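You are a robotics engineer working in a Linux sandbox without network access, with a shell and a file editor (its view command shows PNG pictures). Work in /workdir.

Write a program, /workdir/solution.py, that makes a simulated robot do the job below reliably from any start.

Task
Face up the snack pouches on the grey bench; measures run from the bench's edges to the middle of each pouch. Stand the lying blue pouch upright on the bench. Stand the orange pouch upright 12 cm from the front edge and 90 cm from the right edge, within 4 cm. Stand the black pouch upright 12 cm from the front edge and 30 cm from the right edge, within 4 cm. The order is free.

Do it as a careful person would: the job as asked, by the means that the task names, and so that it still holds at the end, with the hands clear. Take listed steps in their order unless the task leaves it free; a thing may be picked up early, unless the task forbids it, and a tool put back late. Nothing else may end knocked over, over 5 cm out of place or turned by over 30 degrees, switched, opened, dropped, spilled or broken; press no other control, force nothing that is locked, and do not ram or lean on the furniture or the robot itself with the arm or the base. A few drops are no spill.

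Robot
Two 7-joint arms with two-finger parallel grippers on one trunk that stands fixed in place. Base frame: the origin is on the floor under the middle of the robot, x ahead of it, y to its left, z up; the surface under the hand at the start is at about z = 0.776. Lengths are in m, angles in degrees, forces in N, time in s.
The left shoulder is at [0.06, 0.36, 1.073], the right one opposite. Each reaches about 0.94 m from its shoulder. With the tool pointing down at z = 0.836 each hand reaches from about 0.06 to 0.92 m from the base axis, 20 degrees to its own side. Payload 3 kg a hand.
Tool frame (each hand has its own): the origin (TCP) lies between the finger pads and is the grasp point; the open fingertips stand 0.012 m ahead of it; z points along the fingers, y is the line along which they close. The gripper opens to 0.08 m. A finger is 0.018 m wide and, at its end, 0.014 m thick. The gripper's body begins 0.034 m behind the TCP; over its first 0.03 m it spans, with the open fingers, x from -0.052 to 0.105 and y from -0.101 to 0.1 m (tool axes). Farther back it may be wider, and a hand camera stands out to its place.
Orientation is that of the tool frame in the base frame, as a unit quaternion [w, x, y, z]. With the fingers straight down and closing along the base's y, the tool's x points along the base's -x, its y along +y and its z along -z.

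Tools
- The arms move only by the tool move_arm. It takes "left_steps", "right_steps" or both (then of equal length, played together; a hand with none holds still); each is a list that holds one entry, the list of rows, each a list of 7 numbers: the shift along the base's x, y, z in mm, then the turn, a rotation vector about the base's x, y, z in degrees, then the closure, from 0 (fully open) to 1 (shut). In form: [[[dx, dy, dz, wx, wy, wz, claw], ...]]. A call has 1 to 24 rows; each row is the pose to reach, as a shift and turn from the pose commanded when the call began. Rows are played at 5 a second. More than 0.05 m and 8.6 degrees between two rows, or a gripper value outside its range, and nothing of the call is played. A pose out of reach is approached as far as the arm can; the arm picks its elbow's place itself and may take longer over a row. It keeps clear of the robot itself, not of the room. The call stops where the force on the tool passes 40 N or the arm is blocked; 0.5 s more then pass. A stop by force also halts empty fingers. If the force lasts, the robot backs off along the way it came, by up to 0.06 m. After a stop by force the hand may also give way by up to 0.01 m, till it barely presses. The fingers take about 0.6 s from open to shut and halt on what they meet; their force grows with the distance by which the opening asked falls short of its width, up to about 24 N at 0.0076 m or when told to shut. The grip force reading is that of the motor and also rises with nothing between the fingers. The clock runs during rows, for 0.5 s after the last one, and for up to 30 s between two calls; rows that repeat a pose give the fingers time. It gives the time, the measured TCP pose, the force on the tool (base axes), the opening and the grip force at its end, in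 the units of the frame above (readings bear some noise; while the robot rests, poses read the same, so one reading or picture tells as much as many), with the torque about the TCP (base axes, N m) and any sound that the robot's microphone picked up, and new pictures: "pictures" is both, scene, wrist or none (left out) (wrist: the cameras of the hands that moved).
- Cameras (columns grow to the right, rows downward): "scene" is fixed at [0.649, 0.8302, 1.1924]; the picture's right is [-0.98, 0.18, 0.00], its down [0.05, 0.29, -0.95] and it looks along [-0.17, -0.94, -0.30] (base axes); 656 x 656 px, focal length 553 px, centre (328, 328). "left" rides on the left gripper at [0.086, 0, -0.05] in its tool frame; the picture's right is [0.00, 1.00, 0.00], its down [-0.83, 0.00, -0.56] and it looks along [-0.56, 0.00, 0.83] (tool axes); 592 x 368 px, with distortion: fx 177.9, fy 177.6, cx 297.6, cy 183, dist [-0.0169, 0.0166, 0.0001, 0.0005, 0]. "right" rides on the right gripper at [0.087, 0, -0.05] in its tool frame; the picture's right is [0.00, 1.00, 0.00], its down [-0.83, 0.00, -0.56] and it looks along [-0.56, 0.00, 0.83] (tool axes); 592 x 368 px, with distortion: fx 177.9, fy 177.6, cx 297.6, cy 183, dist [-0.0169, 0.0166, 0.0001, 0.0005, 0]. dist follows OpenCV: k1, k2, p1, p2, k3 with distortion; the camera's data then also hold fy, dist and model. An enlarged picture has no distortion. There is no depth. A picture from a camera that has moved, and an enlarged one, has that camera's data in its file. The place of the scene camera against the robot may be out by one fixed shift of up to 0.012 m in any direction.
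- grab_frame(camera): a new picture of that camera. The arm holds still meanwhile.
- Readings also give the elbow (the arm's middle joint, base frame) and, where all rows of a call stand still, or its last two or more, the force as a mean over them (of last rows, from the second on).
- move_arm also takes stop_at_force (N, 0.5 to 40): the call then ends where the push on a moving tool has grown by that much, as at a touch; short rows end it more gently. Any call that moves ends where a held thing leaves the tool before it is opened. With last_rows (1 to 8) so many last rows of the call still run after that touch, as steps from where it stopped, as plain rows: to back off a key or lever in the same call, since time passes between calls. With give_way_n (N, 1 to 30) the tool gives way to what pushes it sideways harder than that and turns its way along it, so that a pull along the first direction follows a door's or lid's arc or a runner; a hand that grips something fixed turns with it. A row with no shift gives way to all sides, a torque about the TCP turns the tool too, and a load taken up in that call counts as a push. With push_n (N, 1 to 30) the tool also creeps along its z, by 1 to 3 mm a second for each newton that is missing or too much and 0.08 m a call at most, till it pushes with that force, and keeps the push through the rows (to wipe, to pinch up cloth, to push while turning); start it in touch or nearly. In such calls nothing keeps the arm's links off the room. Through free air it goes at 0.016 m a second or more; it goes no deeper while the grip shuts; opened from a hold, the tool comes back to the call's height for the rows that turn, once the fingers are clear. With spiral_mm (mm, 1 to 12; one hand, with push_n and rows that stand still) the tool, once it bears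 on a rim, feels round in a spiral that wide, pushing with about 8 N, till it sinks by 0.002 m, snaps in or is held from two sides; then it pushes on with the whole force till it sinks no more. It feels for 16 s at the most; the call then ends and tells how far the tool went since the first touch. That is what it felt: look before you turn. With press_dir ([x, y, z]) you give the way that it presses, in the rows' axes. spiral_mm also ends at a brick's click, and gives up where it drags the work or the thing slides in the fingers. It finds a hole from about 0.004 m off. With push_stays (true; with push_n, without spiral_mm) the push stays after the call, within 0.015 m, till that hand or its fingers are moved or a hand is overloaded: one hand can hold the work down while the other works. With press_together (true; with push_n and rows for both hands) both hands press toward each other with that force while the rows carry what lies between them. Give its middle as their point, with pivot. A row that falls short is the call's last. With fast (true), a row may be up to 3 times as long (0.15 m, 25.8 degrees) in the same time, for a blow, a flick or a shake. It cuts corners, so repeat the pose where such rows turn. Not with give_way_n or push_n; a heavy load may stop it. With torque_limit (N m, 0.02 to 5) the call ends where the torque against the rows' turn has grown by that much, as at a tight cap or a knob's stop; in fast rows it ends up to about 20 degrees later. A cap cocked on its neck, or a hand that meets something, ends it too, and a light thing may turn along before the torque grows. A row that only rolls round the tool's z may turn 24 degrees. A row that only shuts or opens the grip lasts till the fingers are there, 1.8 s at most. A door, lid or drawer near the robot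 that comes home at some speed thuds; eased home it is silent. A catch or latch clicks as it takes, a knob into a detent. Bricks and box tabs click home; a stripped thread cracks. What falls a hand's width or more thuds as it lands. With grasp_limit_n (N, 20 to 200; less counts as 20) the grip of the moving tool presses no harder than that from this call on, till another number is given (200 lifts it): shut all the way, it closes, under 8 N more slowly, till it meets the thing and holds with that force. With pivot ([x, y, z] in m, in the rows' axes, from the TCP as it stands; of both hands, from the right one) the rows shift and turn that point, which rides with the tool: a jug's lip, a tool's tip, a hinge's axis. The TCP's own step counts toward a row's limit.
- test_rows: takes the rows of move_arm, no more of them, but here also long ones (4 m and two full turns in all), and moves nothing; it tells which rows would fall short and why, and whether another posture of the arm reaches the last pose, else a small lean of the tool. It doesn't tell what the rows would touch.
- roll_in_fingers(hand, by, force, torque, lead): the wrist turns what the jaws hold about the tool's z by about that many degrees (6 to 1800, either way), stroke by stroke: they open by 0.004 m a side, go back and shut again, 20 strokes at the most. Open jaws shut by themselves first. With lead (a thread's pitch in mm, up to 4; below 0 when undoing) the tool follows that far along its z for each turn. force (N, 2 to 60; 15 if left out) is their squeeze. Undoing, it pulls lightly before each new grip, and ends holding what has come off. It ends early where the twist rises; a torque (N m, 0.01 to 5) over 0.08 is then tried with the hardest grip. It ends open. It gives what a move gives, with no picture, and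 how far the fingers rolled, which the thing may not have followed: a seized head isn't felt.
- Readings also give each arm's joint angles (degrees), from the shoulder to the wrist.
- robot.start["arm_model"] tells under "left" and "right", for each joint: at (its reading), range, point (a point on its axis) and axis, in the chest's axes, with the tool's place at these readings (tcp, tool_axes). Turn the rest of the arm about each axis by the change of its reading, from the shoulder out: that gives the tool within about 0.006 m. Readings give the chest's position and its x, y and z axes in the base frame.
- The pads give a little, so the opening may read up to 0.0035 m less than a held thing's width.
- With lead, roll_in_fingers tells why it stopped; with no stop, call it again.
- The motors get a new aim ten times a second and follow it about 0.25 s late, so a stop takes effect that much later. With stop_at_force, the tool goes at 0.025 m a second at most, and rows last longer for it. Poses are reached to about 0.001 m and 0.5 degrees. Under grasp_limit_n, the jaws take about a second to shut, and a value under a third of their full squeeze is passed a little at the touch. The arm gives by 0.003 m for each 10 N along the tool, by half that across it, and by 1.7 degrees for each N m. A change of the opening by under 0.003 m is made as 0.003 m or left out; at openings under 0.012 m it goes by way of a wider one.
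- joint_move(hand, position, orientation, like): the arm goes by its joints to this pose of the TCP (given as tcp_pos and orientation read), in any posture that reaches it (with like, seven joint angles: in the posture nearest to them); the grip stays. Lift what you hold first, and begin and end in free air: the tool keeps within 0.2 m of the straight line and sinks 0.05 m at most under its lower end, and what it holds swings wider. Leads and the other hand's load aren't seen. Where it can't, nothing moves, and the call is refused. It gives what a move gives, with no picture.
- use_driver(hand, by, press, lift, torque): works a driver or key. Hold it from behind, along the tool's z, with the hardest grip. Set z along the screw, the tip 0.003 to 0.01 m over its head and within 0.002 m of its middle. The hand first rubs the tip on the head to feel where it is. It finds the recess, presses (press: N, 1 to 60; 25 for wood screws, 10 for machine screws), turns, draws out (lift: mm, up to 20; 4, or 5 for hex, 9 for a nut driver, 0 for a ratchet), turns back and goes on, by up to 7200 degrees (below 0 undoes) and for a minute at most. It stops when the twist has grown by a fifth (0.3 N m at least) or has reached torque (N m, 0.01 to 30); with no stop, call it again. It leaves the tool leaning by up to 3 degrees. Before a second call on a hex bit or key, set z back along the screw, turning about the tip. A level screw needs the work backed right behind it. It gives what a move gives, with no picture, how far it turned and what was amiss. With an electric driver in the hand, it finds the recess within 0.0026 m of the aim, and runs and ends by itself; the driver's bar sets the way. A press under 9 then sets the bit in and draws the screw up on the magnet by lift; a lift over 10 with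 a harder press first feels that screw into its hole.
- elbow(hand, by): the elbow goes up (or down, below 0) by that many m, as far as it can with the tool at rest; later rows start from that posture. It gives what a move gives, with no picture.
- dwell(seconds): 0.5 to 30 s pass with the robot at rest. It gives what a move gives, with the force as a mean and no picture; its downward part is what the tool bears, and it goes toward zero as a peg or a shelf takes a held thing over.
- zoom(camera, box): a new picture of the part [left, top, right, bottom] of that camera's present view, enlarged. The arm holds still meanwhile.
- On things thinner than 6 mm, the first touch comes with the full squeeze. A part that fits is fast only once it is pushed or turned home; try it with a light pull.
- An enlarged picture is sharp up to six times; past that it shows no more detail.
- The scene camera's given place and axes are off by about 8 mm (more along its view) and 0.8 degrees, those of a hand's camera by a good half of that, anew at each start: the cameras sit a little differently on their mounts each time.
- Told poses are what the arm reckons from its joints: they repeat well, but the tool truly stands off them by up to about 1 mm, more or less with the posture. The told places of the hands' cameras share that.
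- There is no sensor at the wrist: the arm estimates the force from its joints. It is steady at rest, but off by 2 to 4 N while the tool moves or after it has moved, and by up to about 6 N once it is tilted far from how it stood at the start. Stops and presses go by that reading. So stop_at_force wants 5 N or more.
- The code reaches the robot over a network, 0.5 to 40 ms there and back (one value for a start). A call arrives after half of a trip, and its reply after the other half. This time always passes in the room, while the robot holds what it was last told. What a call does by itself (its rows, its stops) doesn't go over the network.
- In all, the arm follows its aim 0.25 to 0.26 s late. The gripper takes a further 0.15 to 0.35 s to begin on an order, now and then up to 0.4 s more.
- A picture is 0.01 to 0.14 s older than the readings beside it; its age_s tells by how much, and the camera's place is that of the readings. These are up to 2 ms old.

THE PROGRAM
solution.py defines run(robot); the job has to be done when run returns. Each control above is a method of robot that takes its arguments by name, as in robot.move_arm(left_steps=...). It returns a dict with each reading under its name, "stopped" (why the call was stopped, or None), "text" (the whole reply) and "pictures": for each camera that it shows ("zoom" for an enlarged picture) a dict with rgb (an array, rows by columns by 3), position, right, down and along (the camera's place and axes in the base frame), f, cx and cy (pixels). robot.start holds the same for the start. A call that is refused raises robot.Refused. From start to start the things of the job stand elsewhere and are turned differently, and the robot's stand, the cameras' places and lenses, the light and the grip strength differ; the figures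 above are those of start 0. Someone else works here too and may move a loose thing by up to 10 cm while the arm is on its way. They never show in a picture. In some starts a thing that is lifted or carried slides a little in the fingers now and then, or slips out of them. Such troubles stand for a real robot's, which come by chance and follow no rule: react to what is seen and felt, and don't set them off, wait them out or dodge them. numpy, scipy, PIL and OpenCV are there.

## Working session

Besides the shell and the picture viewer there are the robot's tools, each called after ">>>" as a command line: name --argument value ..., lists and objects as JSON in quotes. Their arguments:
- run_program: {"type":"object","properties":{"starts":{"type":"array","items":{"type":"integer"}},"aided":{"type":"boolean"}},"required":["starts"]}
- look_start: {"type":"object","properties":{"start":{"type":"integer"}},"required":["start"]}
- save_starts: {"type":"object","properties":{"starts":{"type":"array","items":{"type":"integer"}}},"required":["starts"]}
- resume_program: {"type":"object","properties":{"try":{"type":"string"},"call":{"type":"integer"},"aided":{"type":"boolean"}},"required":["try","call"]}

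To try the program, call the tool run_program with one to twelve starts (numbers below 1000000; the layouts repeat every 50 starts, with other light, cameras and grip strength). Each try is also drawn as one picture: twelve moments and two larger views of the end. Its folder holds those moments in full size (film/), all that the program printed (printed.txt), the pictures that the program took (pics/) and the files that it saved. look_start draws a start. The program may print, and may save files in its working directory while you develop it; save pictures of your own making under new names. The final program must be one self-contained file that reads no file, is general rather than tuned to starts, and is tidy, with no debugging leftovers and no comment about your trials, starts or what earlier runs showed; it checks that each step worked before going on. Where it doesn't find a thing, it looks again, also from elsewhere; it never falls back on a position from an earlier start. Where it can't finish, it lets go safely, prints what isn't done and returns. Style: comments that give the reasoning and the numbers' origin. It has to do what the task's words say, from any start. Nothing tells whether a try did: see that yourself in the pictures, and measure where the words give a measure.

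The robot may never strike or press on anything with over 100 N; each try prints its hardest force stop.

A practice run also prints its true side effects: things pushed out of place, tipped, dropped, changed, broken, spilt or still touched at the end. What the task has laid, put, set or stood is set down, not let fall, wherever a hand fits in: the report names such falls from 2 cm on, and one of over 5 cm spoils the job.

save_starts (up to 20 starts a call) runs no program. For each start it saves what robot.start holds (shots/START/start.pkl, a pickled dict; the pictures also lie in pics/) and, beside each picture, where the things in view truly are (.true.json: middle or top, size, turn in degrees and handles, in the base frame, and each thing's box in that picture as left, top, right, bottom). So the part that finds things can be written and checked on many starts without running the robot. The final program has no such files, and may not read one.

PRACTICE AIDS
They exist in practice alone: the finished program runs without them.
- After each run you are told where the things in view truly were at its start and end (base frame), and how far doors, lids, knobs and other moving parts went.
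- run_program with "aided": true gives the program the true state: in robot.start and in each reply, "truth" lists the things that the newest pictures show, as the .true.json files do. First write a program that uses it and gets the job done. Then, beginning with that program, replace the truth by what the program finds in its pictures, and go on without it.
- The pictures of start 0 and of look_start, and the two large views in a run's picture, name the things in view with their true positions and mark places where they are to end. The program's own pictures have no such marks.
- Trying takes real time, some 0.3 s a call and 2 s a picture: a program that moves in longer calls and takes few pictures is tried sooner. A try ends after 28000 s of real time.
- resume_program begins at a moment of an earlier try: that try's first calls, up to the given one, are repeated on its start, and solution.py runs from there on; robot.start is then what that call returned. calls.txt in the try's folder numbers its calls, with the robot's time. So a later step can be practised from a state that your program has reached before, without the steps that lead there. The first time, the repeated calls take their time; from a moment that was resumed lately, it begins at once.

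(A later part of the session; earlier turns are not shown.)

>>> run_program --starts '[117,118,119,120,121,122,123,124,125,126,127,128]'

```text
start 117: the program ran to its end; ended at 177 s after 89 calls; force stops 0; side effects: none; picture: runs/093_start117/film.png
truly, at the start (base frame, m): aloo sev pouch middle [0.599, -0.02, 0.814], turned -90.0 degrees; filling bench top [0.8, 0.26, 0.776], turned -90.0 degrees; ratlami sev pouch middle [0.67, 0.255, 0.917], turned -16.0 degrees; pudina mix pouch middle [0.794, -0.427, 0.917], turned -41.0 degrees; lid middle [0.725, 0.465, 0.835], turned -88.0 degrees; food box middle [0.725, 0.465, 0.806], turned -88.0 degrees
truly, at the end (base frame, m): aloo sev pouch middle [0.655, 0.004, 0.916]; filling bench top [0.8, 0.26, 0.776], turned -90.0 degrees; ratlami sev pouch middle [0.52, 0.299, 0.917]; pudina mix pouch middle [0.512, -0.288, 0.917]
truly, parts that move: print key slides from 0 (shut) to 3 (open) mm: -0 at the start, -0 to -0 on the way, -0 at the end; scanner clear key slides from 0 (shut) to 3 (open) mm: -0 at the start, -0 to -0 on the way, -0 at the end
Done: the orange pouch is standing, 11.9 cm from the front edge and 88.5 cm from the right edge.
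Done: the blue pouch is standing, 25.5 cm from the front edge and 59.1 cm from the right edge.
Done: the black pouch is standing, 11.5 cm from the front edge and 30.3 cm from the right edge.

start 118: the program ran to its end; ended at 199 s after 109 calls; force stops 0; side effects: none; picture: runs/093_start118/film.png
truly, at the start (base frame, m): aloo sev pouch middle [0.599, 0.03, 0.814], turned -90.0 degrees; filling bench top [0.8, 0.31, 0.776], turned -90.0 degrees; ratlami sev pouch middle [0.716, 0.3, 0.917], turned -146.0 degrees; pudina mix pouch middle [0.763, -0.401, 0.917], turned -57.0 degrees; lid middle [0.725, 0.515, 0.835], turned -88.0 degrees; food box middle [0.725, 0.515, 0.806], turned -88.0 degrees; vanilla round pack middle [0.52, 0.6, 0.798], turned -90.0 degrees; sponge middle [0.695, 0.72, 0.792]
truly, at the end (base frame, m): aloo sev pouch middle [0.656, 0.068, 0.916]; filling bench top [0.8, 0.31, 0.776], turned -90.0 degrees; ratlami sev pouch middle [0.523, 0.363, 0.917]; pudina mix pouch middle [0.513, -0.235, 0.917]
truly, parts that move: print key slides from 0 (shut) to 3 (open) mm: -0 at the start, -0 to -0 on the way, -0 at the end; label printer switch slides from 0 (shut) to 12 (open) mm: 12 at the start, 12 to 12 on the way, 12 at the end
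Done: the orange pouch is standing, 12.0 cm from the front edge and 90.6 cm from the right edge.
Done: the blue pouch is standing, 25.5 cm from the front edge and 60.7 cm from the right edge.
Done: the black pouch is standing, 11.1 cm from the front edge and 30.1 cm from the right edge.

start 119: the program ran to its end; ended at 180 s after 101 calls; force stops 0; side effects: none; picture: runs/093_start119/film.png
truly, at the start (base frame, m): aloo sev pouch middle [0.549, 0.03, 0.814], turned -90.0 degrees; filling bench top [0.75, 0.31, 0.776], turned -90.0 degrees; ratlami sev pouch middle [0.632, 0.31, 0.917], turned 34.0 degrees; pudina mix pouch middle [0.73, -0.242, 0.917], turned -177.0 degrees; lid middle [0.675, 0.515, 0.835], turned -88.0 degrees; food box middle [0.675, 0.515, 0.806], turned -88.0 degrees
truly, at the end (base frame, m): aloo sev pouch middle [0.595, 0.082, 0.916]; filling bench top [0.75, 0.31, 0.776], turned -90.0 degrees; ratlami sev pouch middle [0.468, 0.373, 0.917]; pudina mix pouch middle [0.461, -0.242, 0.917]
truly, parts that move: print key slides from 0 (shut) to 3 (open) mm: -0 at the start, -0 to -0 on the way, -0 at the end; scanner clear key slides from 0 (shut) to 3 (open) mm: -0 at the start, -0 to -0 on the way, -0 at the end
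Done: the orange pouch is standing, 11.9 cm from the front edge and 90.4 cm from the right edge.
Done: the blue pouch is standing, 24.9 cm from the front edge and 61.6 cm from the right edge.
Done: the black pouch is standing, 11.9 cm from the front edge and 29.0 cm from the right edge.

start 120: the program ran to its end; ended at 217 s after 112 calls; force stops 0; side effects: none; picture: runs/093_start120/film.png
truly, at the start (base frame, m): aloo sev pouch middle [0.549, 0.03, 0.814], turned -90.0 degrees; filling bench top [0.75, 0.31, 0.776], turned -90.0 degrees; ratlami sev pouch middle [0.678, 0.197, 0.917], turned 171.0 degrees; pudina mix pouch middle [0.744, -0.378, 0.917], turned -110.0 degrees; lid middle [0.675, 0.515, 0.835], turned -88.0 degrees; food box middle [0.675, 0.515, 0.806], turned -88.0 degrees; price card middle [0.944, 0.25, 0.832], turned -90.0 degrees; vanilla round pack middle [0.47, 0.6, 0.798], turned -90.0 degrees
truly, at the end (base frame, m): aloo sev pouch middle [0.6, 0.066, 0.916]; filling bench top [0.75, 0.31, 0.776], turned -90.0 degrees; ratlami sev pouch middle [0.47, 0.359, 0.917]; pudina mix pouch middle [0.465, -0.234, 0.917]
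Looking again: stopped in row 2 (right hand): the held thing left the tool; the commanded pose is now the measured one
Done: the orange pouch is standing, 12.4 cm from the front edge and 88.9 cm from the right edge.
Done: the blue pouch is standing, 25.3 cm from the front edge and 59.5 cm from the right edge.
Done: the black pouch is standing, 12.3 cm from the front edge and 29.4 cm from the right edge.

start 121: the program ran to its end; ended at 188 s after 101 calls; force stops 0; side effects: none; picture: runs/093_start121/film.png
truly, at the start (base frame, m): aloo sev pouch middle [0.649, 0.08, 0.814], turned -90.0 degrees; filling bench top [0.85, 0.36, 0.776], turned -90.0 degrees; ratlami sev pouch middle [0.768, 0.306, 0.917], turned 20.0 degrees; pudina mix pouch middle [0.815, -0.365, 0.917], turned -46.0 degrees
truly, at the end (base frame, m): aloo sev pouch middle [0.703, 0.088, 0.916]; filling bench top [0.85, 0.36, 0.776], turned -90.0 degrees; ratlami sev pouch middle [0.571, 0.413, 0.917]; pudina mix pouch middle [0.567, -0.194, 0.917]
truly, parts that move: scanner clear key slides from 0 (shut) to 3 (open) mm: -0 at the start, -0 to -0 on the way, -0 at the end; print key slides from 0 (shut) to 3 (open) mm: -0 at the start, -0 to -0 on the way, -0 at the end
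Done: the orange pouch is standing, 12.2 cm from the front edge and 89.5 cm from the right edge.
Done: the blue pouch is standing, 25.5 cm from the front edge and 57.0 cm from the right edge.
Done: the black pouch is standing, 12.4 cm from the front edge and 29.1 cm from the right edge.

start 122: the program ran to its end; ended at 198 s after 103 calls; force stops 0; side effects: none; picture: runs/093_start122/film.png
truly, at the start (base frame, m): aloo sev pouch middle [0.599, 0.08, 0.814], turned -90.0 degrees; filling bench top [0.8, 0.36, 0.776], turned -90.0 degrees; ratlami sev pouch middle [0.676, 0.255, 0.917], turned -12.0 degrees; pudina mix pouch middle [0.782, -0.169, 0.917], turned 70.0 degrees; lid middle [0.725, 0.565, 0.835], turned -88.0 degrees; food box middle [0.725, 0.565, 0.806], turned -88.0 degrees
truly, at the end (base frame, m): aloo sev pouch middle [0.649, 0.11, 0.916]; filling bench top [0.8, 0.36, 0.776], turned -90.0 degrees; ratlami sev pouch middle [0.521, 0.416, 0.917]; pudina mix pouch middle [0.515, -0.178, 0.917]
Done: the orange pouch is standing, 12.0 cm from the front edge and 89.1 cm from the right edge.
Done: the blue pouch is standing, 25.3 cm from the front edge and 58.5 cm from the right edge.
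Done: the black pouch is standing, 12.3 cm from the front edge and 29.5 cm from the right edge.

start 123: the program ran to its end; ended at 193 s after 100 calls; force stops 0; side effects: none; picture: runs/093_start123/film.png
truly, at the start (base frame, m): aloo sev pouch middle [0.599, 0.03, 0.814], turned -90.0 degrees; filling bench top [0.8, 0.31, 0.776], turned -90.0 degrees; ratlami sev pouch middle [0.751, 0.215, 0.917], turned 168.0 degrees; pudina mix pouch middle [0.78, -0.401, 0.917], turned 70.0 degrees
truly, at the end (base frame, m): aloo sev pouch middle [0.652, 0.058, 0.916]; filling bench top [0.8, 0.31, 0.776], turned -90.0 degrees; ratlami sev pouch middle [0.516, 0.362, 0.917]; pudina mix pouch middle [0.51, -0.242, 0.917]
truly, parts that move: scanner clear key slides from 0 (shut) to 3 (open) mm: -0 at the start, -0 to -0 on the way, -0 at the end
Done: the orange pouch is standing, 11.7 cm from the front edge and 90.6 cm from the right edge.
Done: the blue pouch is standing, 26.1 cm from the front edge and 60.5 cm from the right edge.
Done: the black pouch is standing, 11.9 cm from the front edge and 30.1 cm from the right edge.

start 124: the program ran to its end; ended at 203 s after 112 calls; force stops 0; side effects: none; picture: runs/093_start124/film.png
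truly, at the start (base frame, m): aloo sev pouch middle [0.549, -0.02, 0.814], turned -90.0 degrees; filling bench top [0.75, 0.26, 0.776], turned -90.0 degrees; ratlami sev pouch middle [0.704, 0.23, 0.917], turned -163.0 degrees; pudina mix pouch middle [0.731, -0.317, 0.917], turned 69.0 degrees; lid middle [0.675, 0.465, 0.835], turned -88.0 degrees; food box middle [0.675, 0.465, 0.806], turned -88.0 degrees; price card middle [0.944, 0.2, 0.832], turned -90.0 degrees; print key middle [0.81, 0.585, 0.866], slid to -0.0 (shut 0.0, open 0.003); vanilla round pack middle [0.47, 0.55, 0.798], turned -90.0 degrees; scanner clear key middle [0.94, 0.4, 0.803], slid to -0.0 (shut 0.0, open 0.003); price scanner middle [0.99, 0.44, 0.903], turned -90.0 degrees; label printer switch middle [0.81, 0.648, 0.868], slid to 0.012 (shut 0.0, open 0.012)
truly, at the end (base frame, m): aloo sev pouch middle [0.596, 0.009, 0.916]; filling bench top [0.75, 0.26, 0.776], turned -90.0 degrees; ratlami sev pouch middle [0.47, 0.323, 0.917]; pudina mix pouch middle [0.465, -0.28, 0.917]
truly, parts that move: print key slides from 0 (shut) to 3 (open) mm: -0 at the start, -0 to -0 on the way, -0 at the end; scanner clear key slides from 0 (shut) to 3 (open) mm: -0 at the start, -0 to -0 on the way, -0 at the end; label printer switch slides from 0 (shut) to 12 (open) mm: 12 at the start, 12 to 12 on the way, 12 at the end
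Done: the orange pouch is standing, 11.3 cm from the front edge and 90.4 cm from the right edge.
Done: the blue pouch is standing, 24.0 cm from the front edge and 59.1 cm from the right edge.
Done: the black pouch is standing, 11.5 cm from the front edge and 30.6 cm from the right edge.

start 125: the program ran to its end; ended at 179 s after 97 calls; force stops 0; side effects: none; picture: runs/093_start125/film.png
truly, at the start (base frame, m): aloo sev pouch middle [0.599, 0.03, 0.814], turned -90.0 degrees; filling bench top [0.8, 0.31, 0.776], turned -90.0 degrees; ratlami sev pouch middle [0.681, 0.208, 0.917], turned -11.0 degrees; pudina mix pouch middle [0.778, -0.276, 0.917], turned -38.0 degrees; lid middle [0.725, 0.515, 0.835], turned -88.0 degrees; food box middle [0.725, 0.515, 0.806], turned -88.0 degrees; vanilla round pack middle [0.52, 0.6, 0.798], turned -90.0 degrees
truly, at the end (base frame, m): aloo sev pouch middle [0.648, 0.059, 0.916]; filling bench top [0.8, 0.31, 0.776], turned -90.0 degrees; ratlami sev pouch middle [0.521, 0.365, 0.917]; pudina mix pouch middle [0.512, -0.233, 0.917]
Done: the orange pouch is standing, 11.1 cm from the front edge and 89.8 cm from the right edge.
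Done: the blue pouch is standing, 24.5 cm from the front edge and 59.9 cm from the right edge.
Done: the black pouch is standing, 11.7 cm from the front edge and 30.5 cm from the right edge.

start 126: the program ran to its end; ended at 235 s after 134 calls; force stops 0; side effects: none; picture: runs/093_start126/film.png
truly, at the start (base frame, m): aloo sev pouch middle [0.549, 0.08, 0.814], turned -90.0 degrees; filling bench top [0.75, 0.36, 0.776], turned -90.0 degrees; ratlami sev pouch middle [0.654, 0.352, 0.917], turned 48.0 degrees; pudina mix pouch middle [0.712, -0.27, 0.917], turned -137.0 degrees; lid middle [0.675, 0.565, 0.835], turned -88.0 degrees; food box middle [0.675, 0.565, 0.806], turned -88.0 degrees; vanilla round pack middle [0.47, 0.65, 0.798], turned -90.0 degrees; print key middle [0.81, 0.685, 0.866], slid to -0.0 (shut 0.0, open 0.003)
truly, at the end (base frame, m): aloo sev pouch middle [0.607, 0.102, 0.916]; filling bench top [0.75, 0.36, 0.776], turned -90.0 degrees; ratlami sev pouch middle [0.468, 0.402, 0.917]; pudina mix pouch middle [0.464, -0.177, 0.917]
truly, parts that move: print key slides from 0 (shut) to 3 (open) mm: -0 at the start, -0 to -0 on the way, -0 at the end; scanner clear key slides from 0 (shut) to 3 (open) mm: -0 at the start, -0 to -0 on the way, -0 at the end
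Done: the orange pouch is standing, 13.6 cm from the front edge and 88.1 cm from the right edge.
Done: the blue pouch is standing, 27.0 cm from the front edge and 58.3 cm from the right edge.
Done: the black pouch is standing, 11.7 cm from the front edge and 30.7 cm from the right edge.

start 127: the program ran to its end; ended at 191 s after 101 calls; force stops 0; side effects: none; picture: runs/093_start127/film.png
truly, at the start (base frame, m): aloo sev pouch middle [0.599, 0.03, 0.814], turned -90.0 degrees; ratlami sev pouch middle [0.758, 0.266, 0.917], turned 143.0 degrees; pudina mix pouch middle [0.782, -0.299, 0.917], turned -32.0 degrees; lid middle [0.725, 0.515, 0.835], turned -88.0 degrees; food box middle [0.725, 0.515, 0.806], turned -88.0 degrees
truly, at the end (base frame, m): aloo sev pouch middle [0.653, 0.062, 0.916]; filling bench top [0.8, 0.31, 0.776], turned -90.0 degrees; ratlami sev pouch middle [0.521, 0.364, 0.917]; pudina mix pouch middle [0.52, -0.235, 0.917]
truly, parts that move: scanner clear key slides from 0 (shut) to 3 (open) mm: -0 at the start, -0 to -0 on the way, -0 at the end; print key slides from 0 (shut) to 3 (open) mm: -0 at the start, -0 to -0 on the way, -0 at the end
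Done: the orange pouch is standing, 12.1 cm from the front edge and 89.5 cm from the right edge.
Done: the blue pouch is standing, 25.5 cm from the front edge and 59.3 cm from the right edge.
Done: the black pouch is standing, 12.5 cm from the front edge and 29.7 cm from the right edge.

start 128: the program ran to its end; ended at 208 s after 113 calls; force stops 0; side effects: none; picture: runs/093_start128/film.png
truly, at the start (base frame, m): aloo sev pouch middle [0.599, 0.03, 0.814], turned -90.0 degrees; filling bench top [0.8, 0.31, 0.776], turned -90.0 degrees; ratlami sev pouch middle [0.749, 0.236, 0.917], turned -30.0 degrees; pudina mix pouch middle [0.771, -0.419, 0.917], turned -87.0 degrees; lid middle [0.725, 0.515, 0.835], turned -88.0 degrees; food box middle [0.725, 0.515, 0.806], turned -88.0 degrees; vanilla round pack middle [0.52, 0.6, 0.798], turned -90.0 degrees
truly, at the end (base frame, m): aloo sev pouch middle [0.652, 0.052, 0.916]; filling bench top [0.8, 0.31, 0.776], turned -90.0 degrees; ratlami sev pouch middle [0.517, 0.369, 0.917]; pudina mix pouch middle [0.512, -0.221, 0.917]
truly, parts that move: scanner clear key slides from 0 (shut) to 3 (open) mm: -0 at the start, -0 to -0 on the way, -0 at the end; print key slides from 0 (shut) to 3 (open) mm: -0 at the start, -0 to -0 on the way, -0 at the end
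Done: the orange pouch is standing, 12.7 cm from the front edge and 90.4 cm from the right edge.
Done: the blue pouch is standing, 26.2 cm from the front edge and 58.6 cm from the right edge.
Done: the black pouch is standing, 11.9 cm from the front edge and 31.5 cm from the right edge.
```

```bash
cd /workdir && python3 - <<'E'
import numpy as np
d={117:((.8,.26),(.52,.299),(.512,-.288)),118:((.8,.31),(.523,.363),(.513,-.235)),119:((.75,.31),(.468,.373),(.461,-.242)),
120:((.75,.31),(.47,.359),(.465,-.234)),121:((.85,.36),(.571,.413),(.567,-.194)),122:((.8,.36),(.521,.416),(.515,-.178)),
123:((.8,.31),(.516,.362),(.51,-.242)),124:((.75,.26),(.47,.323),(.465,-.28)),125:((.8,.31),(.521,.365),(.512,-.233)),
126:((.75,.36),(.468,.402),(.464,-.177)),127:((.8,.31),(.521,.364),(.52,-.235)),128:((.8,.31),(.517,.369),(.512,-.221))}
for k,(c,o,b) in d.items():
    c=np.array(c); print(k, round(100*np.linalg.norm(np.array(o)-c-(-.28,.05)),1), round(100*np.linalg.norm(np.array(b)-c-(-.28,-.55)),1))
E
cut -c1-170 runs/093_start120/calls.txt | sed -n 1,120p
```

```text
117 1.1 0.8
118 0.4 0.9
119 1.3 0.9
120 0.1 0.8
121 0.3 0.5
122 0.6 1.3
123 0.4 1.0
124 1.3 1.1
125 0.5 1.1
126 0.8 1.4
127 0.4 0.5
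128 0.9 2.1
1 2.8 s move_arm
2 5.6 s move_arm
3 5.6 s grab_frame
4 6.0 s grab_frame
5 11.9 s move_arm
6 12.7 s move_arm
7 12.7 s grab_frame
8 15.0 s move_arm
9 20.4 s move_arm
10 21.3 s move_arm
11 21.4 s grab_frame
12 21.6 s grab_frame
13 26.4 s test_rows
14 26.4 s test_rows
15 30.4 s move_arm
16 30.4 s grab_frame
17 33.9 s move_arm
18 33.9 s grab_frame
19 38.2 s move_arm
20 40.3 s move_arm
21 44.8 s move_arm
22 49.4 s move_arm
23 50.1 s move_arm
24 50.9 s move_arm
25 51.6 s move_arm
26 52.4 s move_arm
27 53.1 s move_arm
28 53.9 s move_arm
29 54.6 s move_arm
30 55.3 s move_arm
31 56.1 s move_arm
32 57.7 s move_arm
33 59.4 s move_arm
34 64.7 s move_arm
35 70.1 s move_arm
36 71.4 s move_arm
37 71.4 s grab_frame
38 73.1 s move_arm
39 73.2 s grab_frame
40 77.8 s move_arm
41 77.8 s grab_frame
42 78.0 s grab_frame
43 82.1 s test_rows
44 87.7 s move_arm
45 89.7 s move_arm
46 89.8 s grab_frame
47 90.2 s test_rows
48 92.5 s move_arm
49 96.2 s move_arm
50 96.2 s grab_frame
51 97.4 s move_arm
52 100.5 s move_arm
53 101.5 s move_arm
54 102.7 s move_arm
55 108.1 s move_arm
56 109.6 s move_arm
57 109.6 s grab_frame
58 109.9 s grab_frame
59 114.2 s test_rows
60 119.1 s move_arm
61 121.1 s move_arm
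62 121.1 s grab_frame
63 124.4 s move_arm
64 126.7 s move_arm
65 128.2 s move_arm
66 131.3 s move_arm
67 135.4 s move_arm
68 136.9 s move_arm
69 137.7 s move_arm
70 138.4 s move_arm
71 139.1 s move_arm
72 139.9 s move_arm
73 140.6 s move_arm
74 141.6 s move_arm
75 143.3 s move_arm
76 148.7 s move_arm
77 153.8 s move_arm
78 153.9 s grab_frame
79 155.7 s move_arm
80 155.8 s grab_frame
81 161.4 s move_arm
82 161.5 s grab_frame
83 161.7 s grab_frame
84 165.8 s test_rows
85 170.2 s move_arm
86 170.3 s grab_frame
87 173.6 s move_arm
88 173.6 s grab_frame
89 177.9 s move_arm
90 179.2 s move_arm
91 184.6 s move_arm
92 186.1 s move_arm
93 186.9 s move_arm
94 187.6 s move_arm
95 189.0 s move_arm
96 190.6 s move_arm
97 191.8 s move_arm
98 193.2 s move_arm
99 193.9 s move_arm
100 194.7 s move_arm
101 195.4 s move_arm
102 197.0 s move_arm
103 198.2 s move_arm
104 203.5 s move_arm
105 208.9 s move_arm
106 210.0 s move_arm
107 210.1 s grab_frame
108 211.9 s move_arm
109 212.0 s grab_frame
110 216.8 s move_arm
111 216.9 s grab_frame
112 217.2 s grab_frame
```

View /workdir/runs/093_start120/film.png

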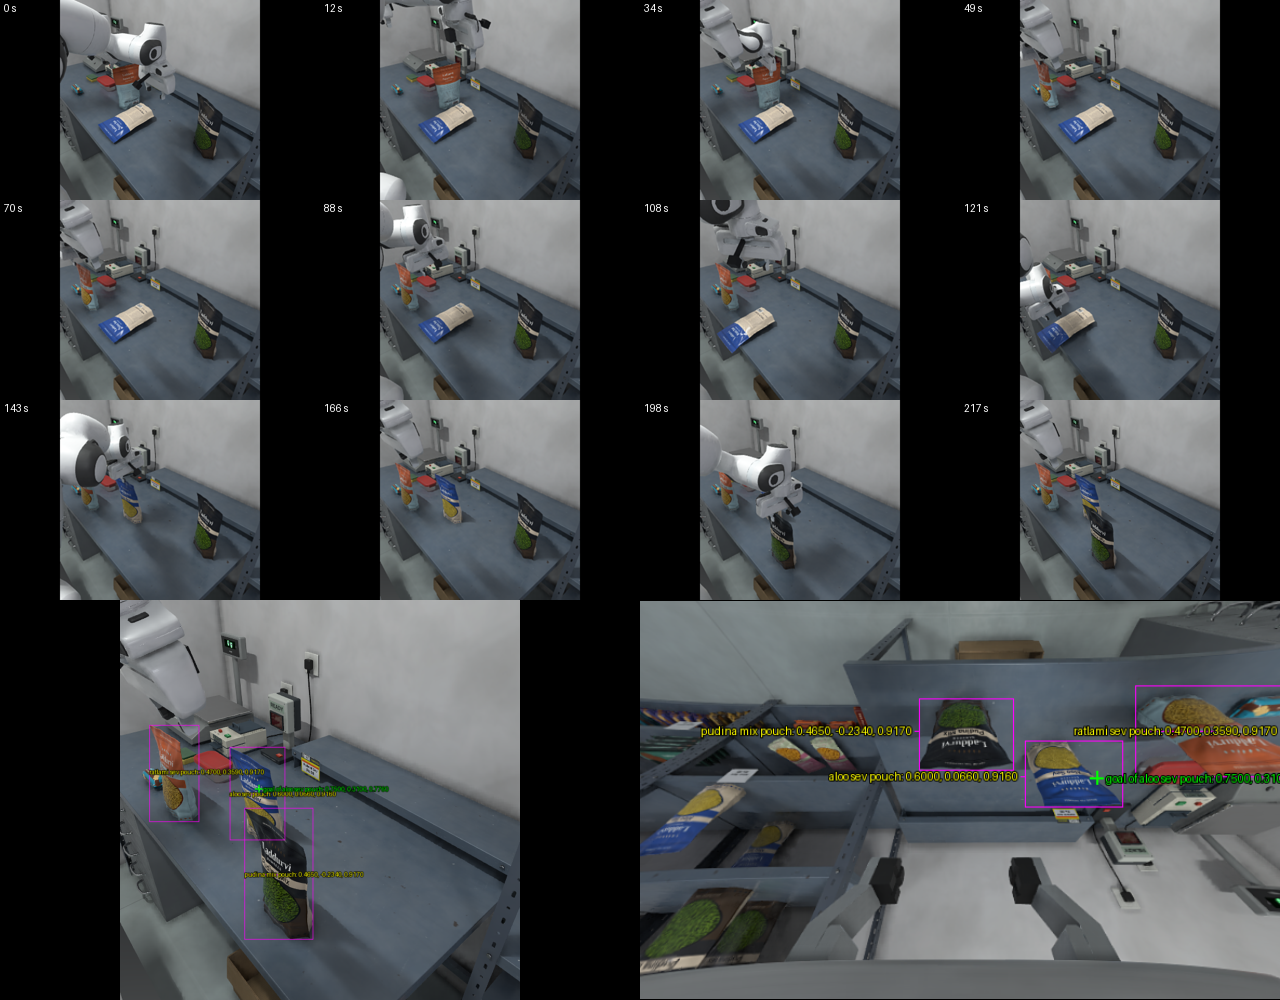

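View /workdir/runs/093_start126/film.png

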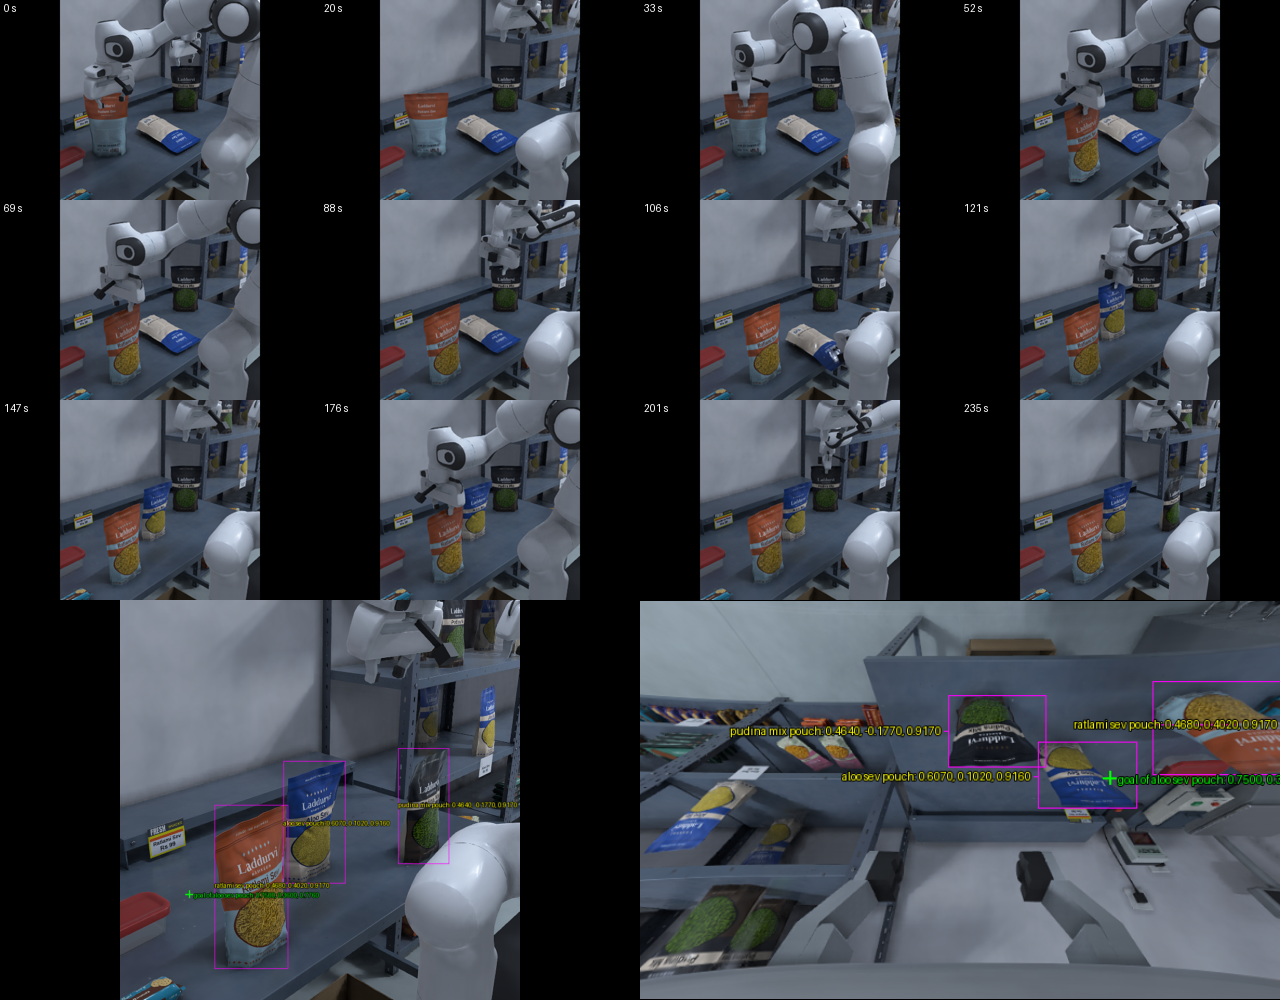

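>>> run_program --starts '[129,130,131,132,133,134,135,136,137,138,139,140]'

```text
start 129: the program ran to its end; ended at 219 s after 106 calls; force stops 0; side effects: aloo fallen is still touched; picture: runs/094_start129/film.png
truly, at the start (base frame, m): aloo sev pouch middle [0.599, -0.02, 0.814], turned -90.0 degrees; filling bench top [0.8, 0.26, 0.776], turned -90.0 degrees; ratlami sev pouch middle [0.673, 0.31, 0.917], turned -179.0 degrees; pudina mix pouch middle [0.787, -0.32, 0.917], turned 166.0 degrees; lid middle [0.725, 0.465, 0.835], turned -88.0 degrees; food box middle [0.725, 0.465, 0.806], turned -88.0 degrees; vanilla round pack middle [0.52, 0.55, 0.798], turned -90.0 degrees
truly, at the end (base frame, m): aloo sev pouch middle [0.644, -0.001, 0.917]; filling bench top [0.8, 0.26, 0.776], turned -90.0 degrees; ratlami sev pouch middle [0.52, 0.306, 0.917]; pudina mix pouch middle [0.787, -0.32, 0.917], turned 166.0 degrees; price card middle [0.994, 0.2, 0.832], turned -90.0 degrees
truly, parts that move: print key slides from 0 (shut) to 3 (open) mm: -0 at the start, -0 to -0 on the way, -0 at the end; scanner clear key slides from 0 (shut) to 3 (open) mm: -0 at the start, -0 to -0 on the way, -0 at the end
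Stopped: the blue pouch stands, but stays hooked on the right hand.
Done: the orange pouch is standing, 12.2 cm from the front edge and 89.4 cm from the right edge.
Not done: the blue pouch is face down, 19.4 cm from the front edge and 56.4 cm from the right edge.
Not done: the black pouch is standing, 38.7 cm from the front edge and 26.4 cm from the right edge.

start 130: the program ran to its end; ended at 197 s after 96 calls; force stops 0; side effects: none; picture: runs/094_start130/film.png
truly, at the start (base frame, m): aloo sev pouch middle [0.599, 0.03, 0.814], turned -90.0 degrees; filling bench top [0.8, 0.31, 0.776], turned -90.0 degrees; ratlami sev pouch middle [0.799, 0.252, 0.917], turned -162.0 degrees; pudina mix pouch middle [0.775, -0.435, 0.917], turned 24.0 degrees; lid middle [0.725, 0.515, 0.835], turned -88.0 degrees; food box middle [0.725, 0.515, 0.806], turned -88.0 degrees
truly, at the end (base frame, m): aloo sev pouch middle [0.647, 0.054, 0.916]; filling bench top [0.8, 0.31, 0.776], turned -90.0 degrees; ratlami sev pouch middle [0.522, 0.363, 0.917]; pudina mix pouch middle [0.512, -0.232, 0.917]
truly, parts that move: print key slides from 0 (shut) to 3 (open) mm: -0 at the start, -0 to -0 on the way, -0 at the end
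Done: the orange pouch is standing, 12.1 cm from the front edge and 89.3 cm from the right edge.
Done: the blue pouch is standing, 25.5 cm from the front edge and 58.5 cm from the right edge.
Done: the black pouch is standing, 12.1 cm from the front edge and 29.9 cm from the right edge.

start 131: the program ran to its end; ended at 271 s after 140 calls; force stops 0; side effects: none; picture: runs/094_start131/film.png
truly, at the start (base frame, m): aloo sev pouch middle [0.599, 0.03, 0.814], turned -90.0 degrees; filling bench top [0.8, 0.31, 0.776], turned -90.0 degrees; ratlami sev pouch middle [0.7, 0.283, 0.917], turned -101.0 degrees; pudina mix pouch middle [0.763, -0.236, 0.917], turned 81.0 degrees; lid middle [0.725, 0.515, 0.835], turned -88.0 degrees; food box middle [0.725, 0.515, 0.806], turned -88.0 degrees; vanilla round pack middle [0.52, 0.6, 0.798], turned -90.0 degrees
truly, at the end (base frame, m): aloo sev pouch middle [0.651, 0.056, 0.916]; filling bench top [0.8, 0.31, 0.776], turned -90.0 degrees; ratlami sev pouch middle [0.52, 0.354, 0.917]; pudina mix pouch middle [0.513, -0.243, 0.917]
truly, parts that move: print key slides from 0 (shut) to 3 (open) mm: -0 at the start, -0 to -0 on the way, -0 at the end
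Looking again: the blue pouch is not where it lay
Looking again: the pouch did not come up with the hand
Done: the orange pouch is standing, 12.4 cm from the front edge and 88.7 cm from the right edge.
Done: the blue pouch is standing, 25.5 cm from the front edge and 58.9 cm from the right edge.
Done: the black pouch is standing, 12.4 cm from the front edge and 29.0 cm from the right edge.

start 132: the program ran to its end; ended at 184 s after 99 calls; force stops 0; side effects: none; picture: runs/094_start132/film.png
truly, at the start (base frame, m): aloo sev pouch middle [0.599, 0.03, 0.814], turned -90.0 degrees; filling bench top [0.8, 0.31, 0.776], turned -90.0 degrees; ratlami sev pouch middle [0.796, 0.232, 0.917], turned 3.0 degrees; pudina mix pouch middle [0.777, -0.373, 0.917], turned 4.0 degrees; lid middle [0.725, 0.515, 0.835], turned -88.0 degrees; food box middle [0.725, 0.515, 0.806], turned -88.0 degrees
truly, at the end (base frame, m): aloo sev pouch middle [0.656, 0.06, 0.916]; filling bench top [0.8, 0.31, 0.776], turned -90.0 degrees; ratlami sev pouch middle [0.52, 0.372, 0.917]; pudina mix pouch middle [0.517, -0.237, 0.917]
truly, parts that move: print key slides from 0 (shut) to 3 (open) mm: -0 at the start, -0 to -0 on the way, -0 at the end
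Done: the orange pouch is standing, 11.7 cm from the front edge and 90.4 cm from the right edge.
Done: the blue pouch is standing, 26.3 cm from the front edge and 59.3 cm from the right edge.
Done: the black pouch is standing, 12.8 cm from the front edge and 29.0 cm from the right edge.

start 133: the program ran to its end; ended at 200 s after 105 calls; force stops 0; side effects: none; picture: runs/094_start133/film.png
truly, at the start (base frame, m): aloo sev pouch middle [0.599, 0.03, 0.814], turned -90.0 degrees; filling bench top [0.8, 0.31, 0.776], turned -90.0 degrees; ratlami sev pouch middle [0.788, 0.331, 0.917], turned 1.0 degrees; pudina mix pouch middle [0.77, -0.361, 0.917], turned -154.0 degrees; lid middle [0.725, 0.515, 0.835], turned -88.0 degrees; food box middle [0.725, 0.515, 0.806], turned -88.0 degrees; vanilla round pack middle [0.52, 0.6, 0.798], turned -90.0 degrees
truly, at the end (base frame, m): aloo sev pouch middle [0.661, 0.069, 0.916]; filling bench top [0.8, 0.31, 0.776], turned -90.0 degrees; ratlami sev pouch middle [0.518, 0.355, 0.917]; pudina mix pouch middle [0.515, -0.245, 0.917]
truly, parts that move: scanner clear key slides from 0 (shut) to 3 (open) mm: -0 at the start, -0 to -0 on the way, -0 at the end; print key slides from 0 (shut) to 3 (open) mm: -0 at the start, -0 to -0 on the way, -0 at the end; label printer lid turns from 0 (shut) to 105 (open) degrees: -0 at the start, -0 to -0 on the way, -0 at the end
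Done: the orange pouch is standing, 12.6 cm from the front edge and 89.1 cm from the right edge.
Done: the blue pouch is standing, 27.3 cm from the front edge and 60.5 cm from the right edge.
Done: the black pouch is standing, 12.8 cm from the front edge and 29.0 cm from the right edge.

start 134: the program ran to its end; ended at 188 s after 101 calls; force stops 0; side effects: none; picture: runs/094_start134/film.png
truly, at the start (base frame, m): aloo sev pouch middle [0.599, -0.02, 0.814], turned -90.0 degrees; filling bench top [0.8, 0.26, 0.776], turned -90.0 degrees; ratlami sev pouch middle [0.669, 0.211, 0.917], turned -178.0 degrees; pudina mix pouch middle [0.782, -0.283, 0.917], turned -125.0 degrees; lid middle [0.725, 0.465, 0.835], turned -88.0 degrees; food box middle [0.725, 0.465, 0.806], turned -88.0 degrees; price card middle [0.994, 0.2, 0.832], turned -90.0 degrees; vanilla round pack middle [0.52, 0.55, 0.798], turned -90.0 degrees
truly, at the end (base frame, m): aloo sev pouch middle [0.649, 0.021, 0.916]; filling bench top [0.8, 0.26, 0.776], turned -90.0 degrees; ratlami sev pouch middle [0.517, 0.327, 0.917]; pudina mix pouch middle [0.514, -0.276, 0.917]
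Done: the orange pouch is standing, 11.7 cm from the front edge and 90.6 cm from the right edge.
Done: the blue pouch is standing, 25.3 cm from the front edge and 60.1 cm from the right edge.
Done: the black pouch is standing, 11.9 cm from the front edge and 30.3 cm from the right edge.

start 135: the program ran to its end; ended at 186 s after 102 calls; force stops 0; side effects: none; picture: runs/094_start135/film.png
truly, at the start (base frame, m): aloo sev pouch middle [0.649, 0.03, 0.814], turned -90.0 degrees; filling bench top [0.85, 0.31, 0.776], turned -90.0 degrees; ratlami sev pouch middle [0.739, 0.312, 0.917], turned 156.0 degrees; pudina mix pouch middle [0.834, -0.294, 0.917], turned -160.0 degrees; vanilla round pack middle [0.57, 0.6, 0.798], turned -90.0 degrees; lid middle [0.775, 0.515, 0.835], turned -88.0 degrees; food box middle [0.775, 0.515, 0.806], turned -88.0 degrees
truly, at the end (base frame, m): aloo sev pouch middle [0.704, 0.063, 0.916]; filling bench top [0.85, 0.31, 0.776], turned -90.0 degrees; ratlami sev pouch middle [0.57, 0.366, 0.917]; pudina mix pouch middle [0.565, -0.237, 0.917]
Done: the orange pouch is standing, 12.2 cm from the front edge and 90.4 cm from the right edge.
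Done: the blue pouch is standing, 25.7 cm from the front edge and 60.3 cm from the right edge.
Done: the black pouch is standing, 11.9 cm from the front edge and 30.1 cm from the right edge.

start 136: the program ran to its end; ended at 199 s after 107 calls; force stops 0; side effects: none; picture: runs/094_start136/film.png
truly, at the start (base frame, m): aloo sev pouch middle [0.649, 0.03, 0.814], turned -90.0 degrees; filling bench top [0.85, 0.31, 0.776], turned -90.0 degrees; ratlami sev pouch middle [0.717, 0.269, 0.917], turned -161.0 degrees; pudina mix pouch middle [0.812, -0.431, 0.917], turned -127.0 degrees
truly, at the end (base frame, m): aloo sev pouch middle [0.695, 0.073, 0.916]; filling bench top [0.85, 0.31, 0.776], turned -90.0 degrees; ratlami sev pouch middle [0.572, 0.358, 0.917]; pudina mix pouch middle [0.565, -0.234, 0.917]
truly, parts that move: print key slides from 0 (shut) to 3 (open) mm: -0 at the start, -0 to -0 on the way, -0 at the end
Done: the orange pouch is standing, 13.0 cm from the front edge and 89.2 cm from the right edge.
Done: the blue pouch is standing, 25.2 cm from the front edge and 60.8 cm from the right edge.
Done: the black pouch is standing, 12.4 cm from the front edge and 30.1 cm from the right edge.

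start 137: the program ran to its end; ended at 263 s after 138 calls; force stops 0; side effects: none; picture: runs/094_start137/film.png
truly, at the start (base frame, m): aloo sev pouch middle [0.549, -0.02, 0.814], turned -90.0 degrees; filling bench top [0.75, 0.26, 0.776], turned -90.0 degrees; ratlami sev pouch middle [0.739, 0.247, 0.917], turned 24.0 degrees; pudina mix pouch middle [0.726, -0.278, 0.917]; lid middle [0.675, 0.465, 0.835], turned -88.0 degrees; food box middle [0.675, 0.465, 0.806], turned -88.0 degrees; price card middle [0.944, 0.2, 0.832], turned -90.0 degrees; print key middle [0.81, 0.585, 0.866], slid to -0.0 (shut 0.0, open 0.003); vanilla round pack middle [0.47, 0.55, 0.798], turned -90.0 degrees; scanner clear key middle [0.94, 0.4, 0.803], slid to -0.0 (shut 0.0, open 0.003); price scanner middle [0.99, 0.44, 0.903], turned -90.0 degrees
truly, at the end (base frame, m): aloo sev pouch middle [0.604, 0.006, 0.916]; filling bench top [0.75, 0.26, 0.776], turned -90.0 degrees; ratlami sev pouch middle [0.471, 0.315, 0.917]; pudina mix pouch middle [0.464, -0.293, 0.917]
truly, parts that move: print key slides from 0 (shut) to 3 (open) mm: -0 at the start, -0 to -0 on the way, -0 at the end; scanner clear key slides from 0 (shut) to 3 (open) mm: -0 at the start, -0 to -0 on the way, -0 at the end; label printer switch slides from 0 (shut) to 12 (open) mm: 12 at the start, 12 to 12 on the way, 12 at the end; label printer lid turns from 0 (shut) to 105 (open) degrees: -0 at the start, -0 to -0 on the way, -0 at the end
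Looking again: the blue pouch is not where it lay
Done: the orange pouch is standing, 11.6 cm from the front edge and 89.3 cm from the right edge.
Done: the blue pouch is standing, 24.9 cm from the front edge and 57.9 cm from the right edge.
Done: the black pouch is standing, 11.7 cm from the front edge and 27.4 cm from the right edge.

start 138: the program ran to its end; ended at 216 s after 112 calls; force stops 0; side effects: none; picture: runs/094_start138/film.png
truly, at the start (base frame, m): aloo sev pouch middle [0.549, -0.02, 0.814], turned -90.0 degrees; filling bench top [0.75, 0.26, 0.776], turned -90.0 degrees; ratlami sev pouch middle [0.615, 0.18, 0.917], turned -173.0 degrees; pudina mix pouch middle [0.736, -0.405, 0.917], turned 125.0 degrees; lid middle [0.675, 0.465, 0.835], turned -88.0 degrees; food box middle [0.675, 0.465, 0.806], turned -88.0 degrees
truly, at the end (base frame, m): aloo sev pouch middle [0.601, 0.025, 0.916]; filling bench top [0.75, 0.26, 0.776], turned -90.0 degrees; ratlami sev pouch middle [0.468, 0.32, 0.917]; pudina mix pouch middle [0.463, -0.267, 0.917]
Done: the orange pouch is standing, 12.4 cm from the front edge and 90.4 cm from the right edge.
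Done: the blue pouch is standing, 25.9 cm from the front edge and 60.7 cm from the right edge.
Done: the black pouch is standing, 12.5 cm from the front edge and 31.3 cm from the right edge.

start 139: the program ran to its end; ended at 252 s after 144 calls; force stops 0; side effects: none; picture: runs/094_start139/film.png
truly, at the start (base frame, m): aloo sev pouch middle [0.649, 0.08, 0.814], turned -90.0 degrees; filling bench top [0.85, 0.36, 0.776], turned -90.0 degrees; ratlami sev pouch middle [0.769, 0.279, 0.917], turned -22.0 degrees; pudina mix pouch middle [0.823, -0.148, 0.917], turned 97.0 degrees
truly, at the end (base frame, m): aloo sev pouch middle [0.7, 0.075, 0.916]; filling bench top [0.85, 0.36, 0.776], turned -90.0 degrees; ratlami sev pouch middle [0.566, 0.41, 0.917]; pudina mix pouch middle [0.563, -0.184, 0.917]
truly, parts that move: scanner clear key slides from 0 (shut) to 3 (open) mm: -0 at the start, -0 to -0 on the way, -0 at the end
Done: the orange pouch is standing, 11.1 cm from the front edge and 89.5 cm from the right edge.
Done: the blue pouch is standing, 25.3 cm from the front edge and 56.4 cm from the right edge.
Done: the black pouch is standing, 12.2 cm from the front edge and 30.3 cm from the right edge.

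start 140: the program ran to its end; ended at 194 s after 105 calls; force stops 0; side effects: none; picture: runs/094_start140/film.png
truly, at the start (base frame, m): aloo sev pouch middle [0.599, -0.02, 0.814], turned -90.0 degrees; filling bench top [0.8, 0.26, 0.776], turned -90.0 degrees; ratlami sev pouch middle [0.689, 0.227, 0.917], turned -28.0 degrees; pudina mix pouch middle [0.76, -0.403, 0.917], turned -30.0 degrees; lid middle [0.725, 0.465, 0.835], turned -88.0 degrees; food box middle [0.725, 0.465, 0.806], turned -88.0 degrees; vanilla round pack middle [0.52, 0.55, 0.798], turned -90.0 degrees
truly, at the end (base frame, m): aloo sev pouch middle [0.648, 0.011, 0.916]; filling bench top [0.8, 0.26, 0.776], turned -90.0 degrees; ratlami sev pouch middle [0.511, 0.308, 0.917]; pudina mix pouch middle [0.509, -0.296, 0.917]
truly, parts that move: scanner clear key slides from 0 (shut) to 3 (open) mm: -0 at the start, -0 to -0 on the way, -0 at the end; print key slides from 0 (shut) to 3 (open) mm: -0 at the start, -0 to -0 on the way, -0 at the end
Done: the orange pouch is standing, 11.5 cm from the front edge and 89.8 cm from the right edge.
Done: the blue pouch is standing, 25.7 cm from the front edge and 59.9 cm from the right edge.
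Done: the black pouch is standing, 11.9 cm from the front edge and 29.0 cm from the right edge.
```

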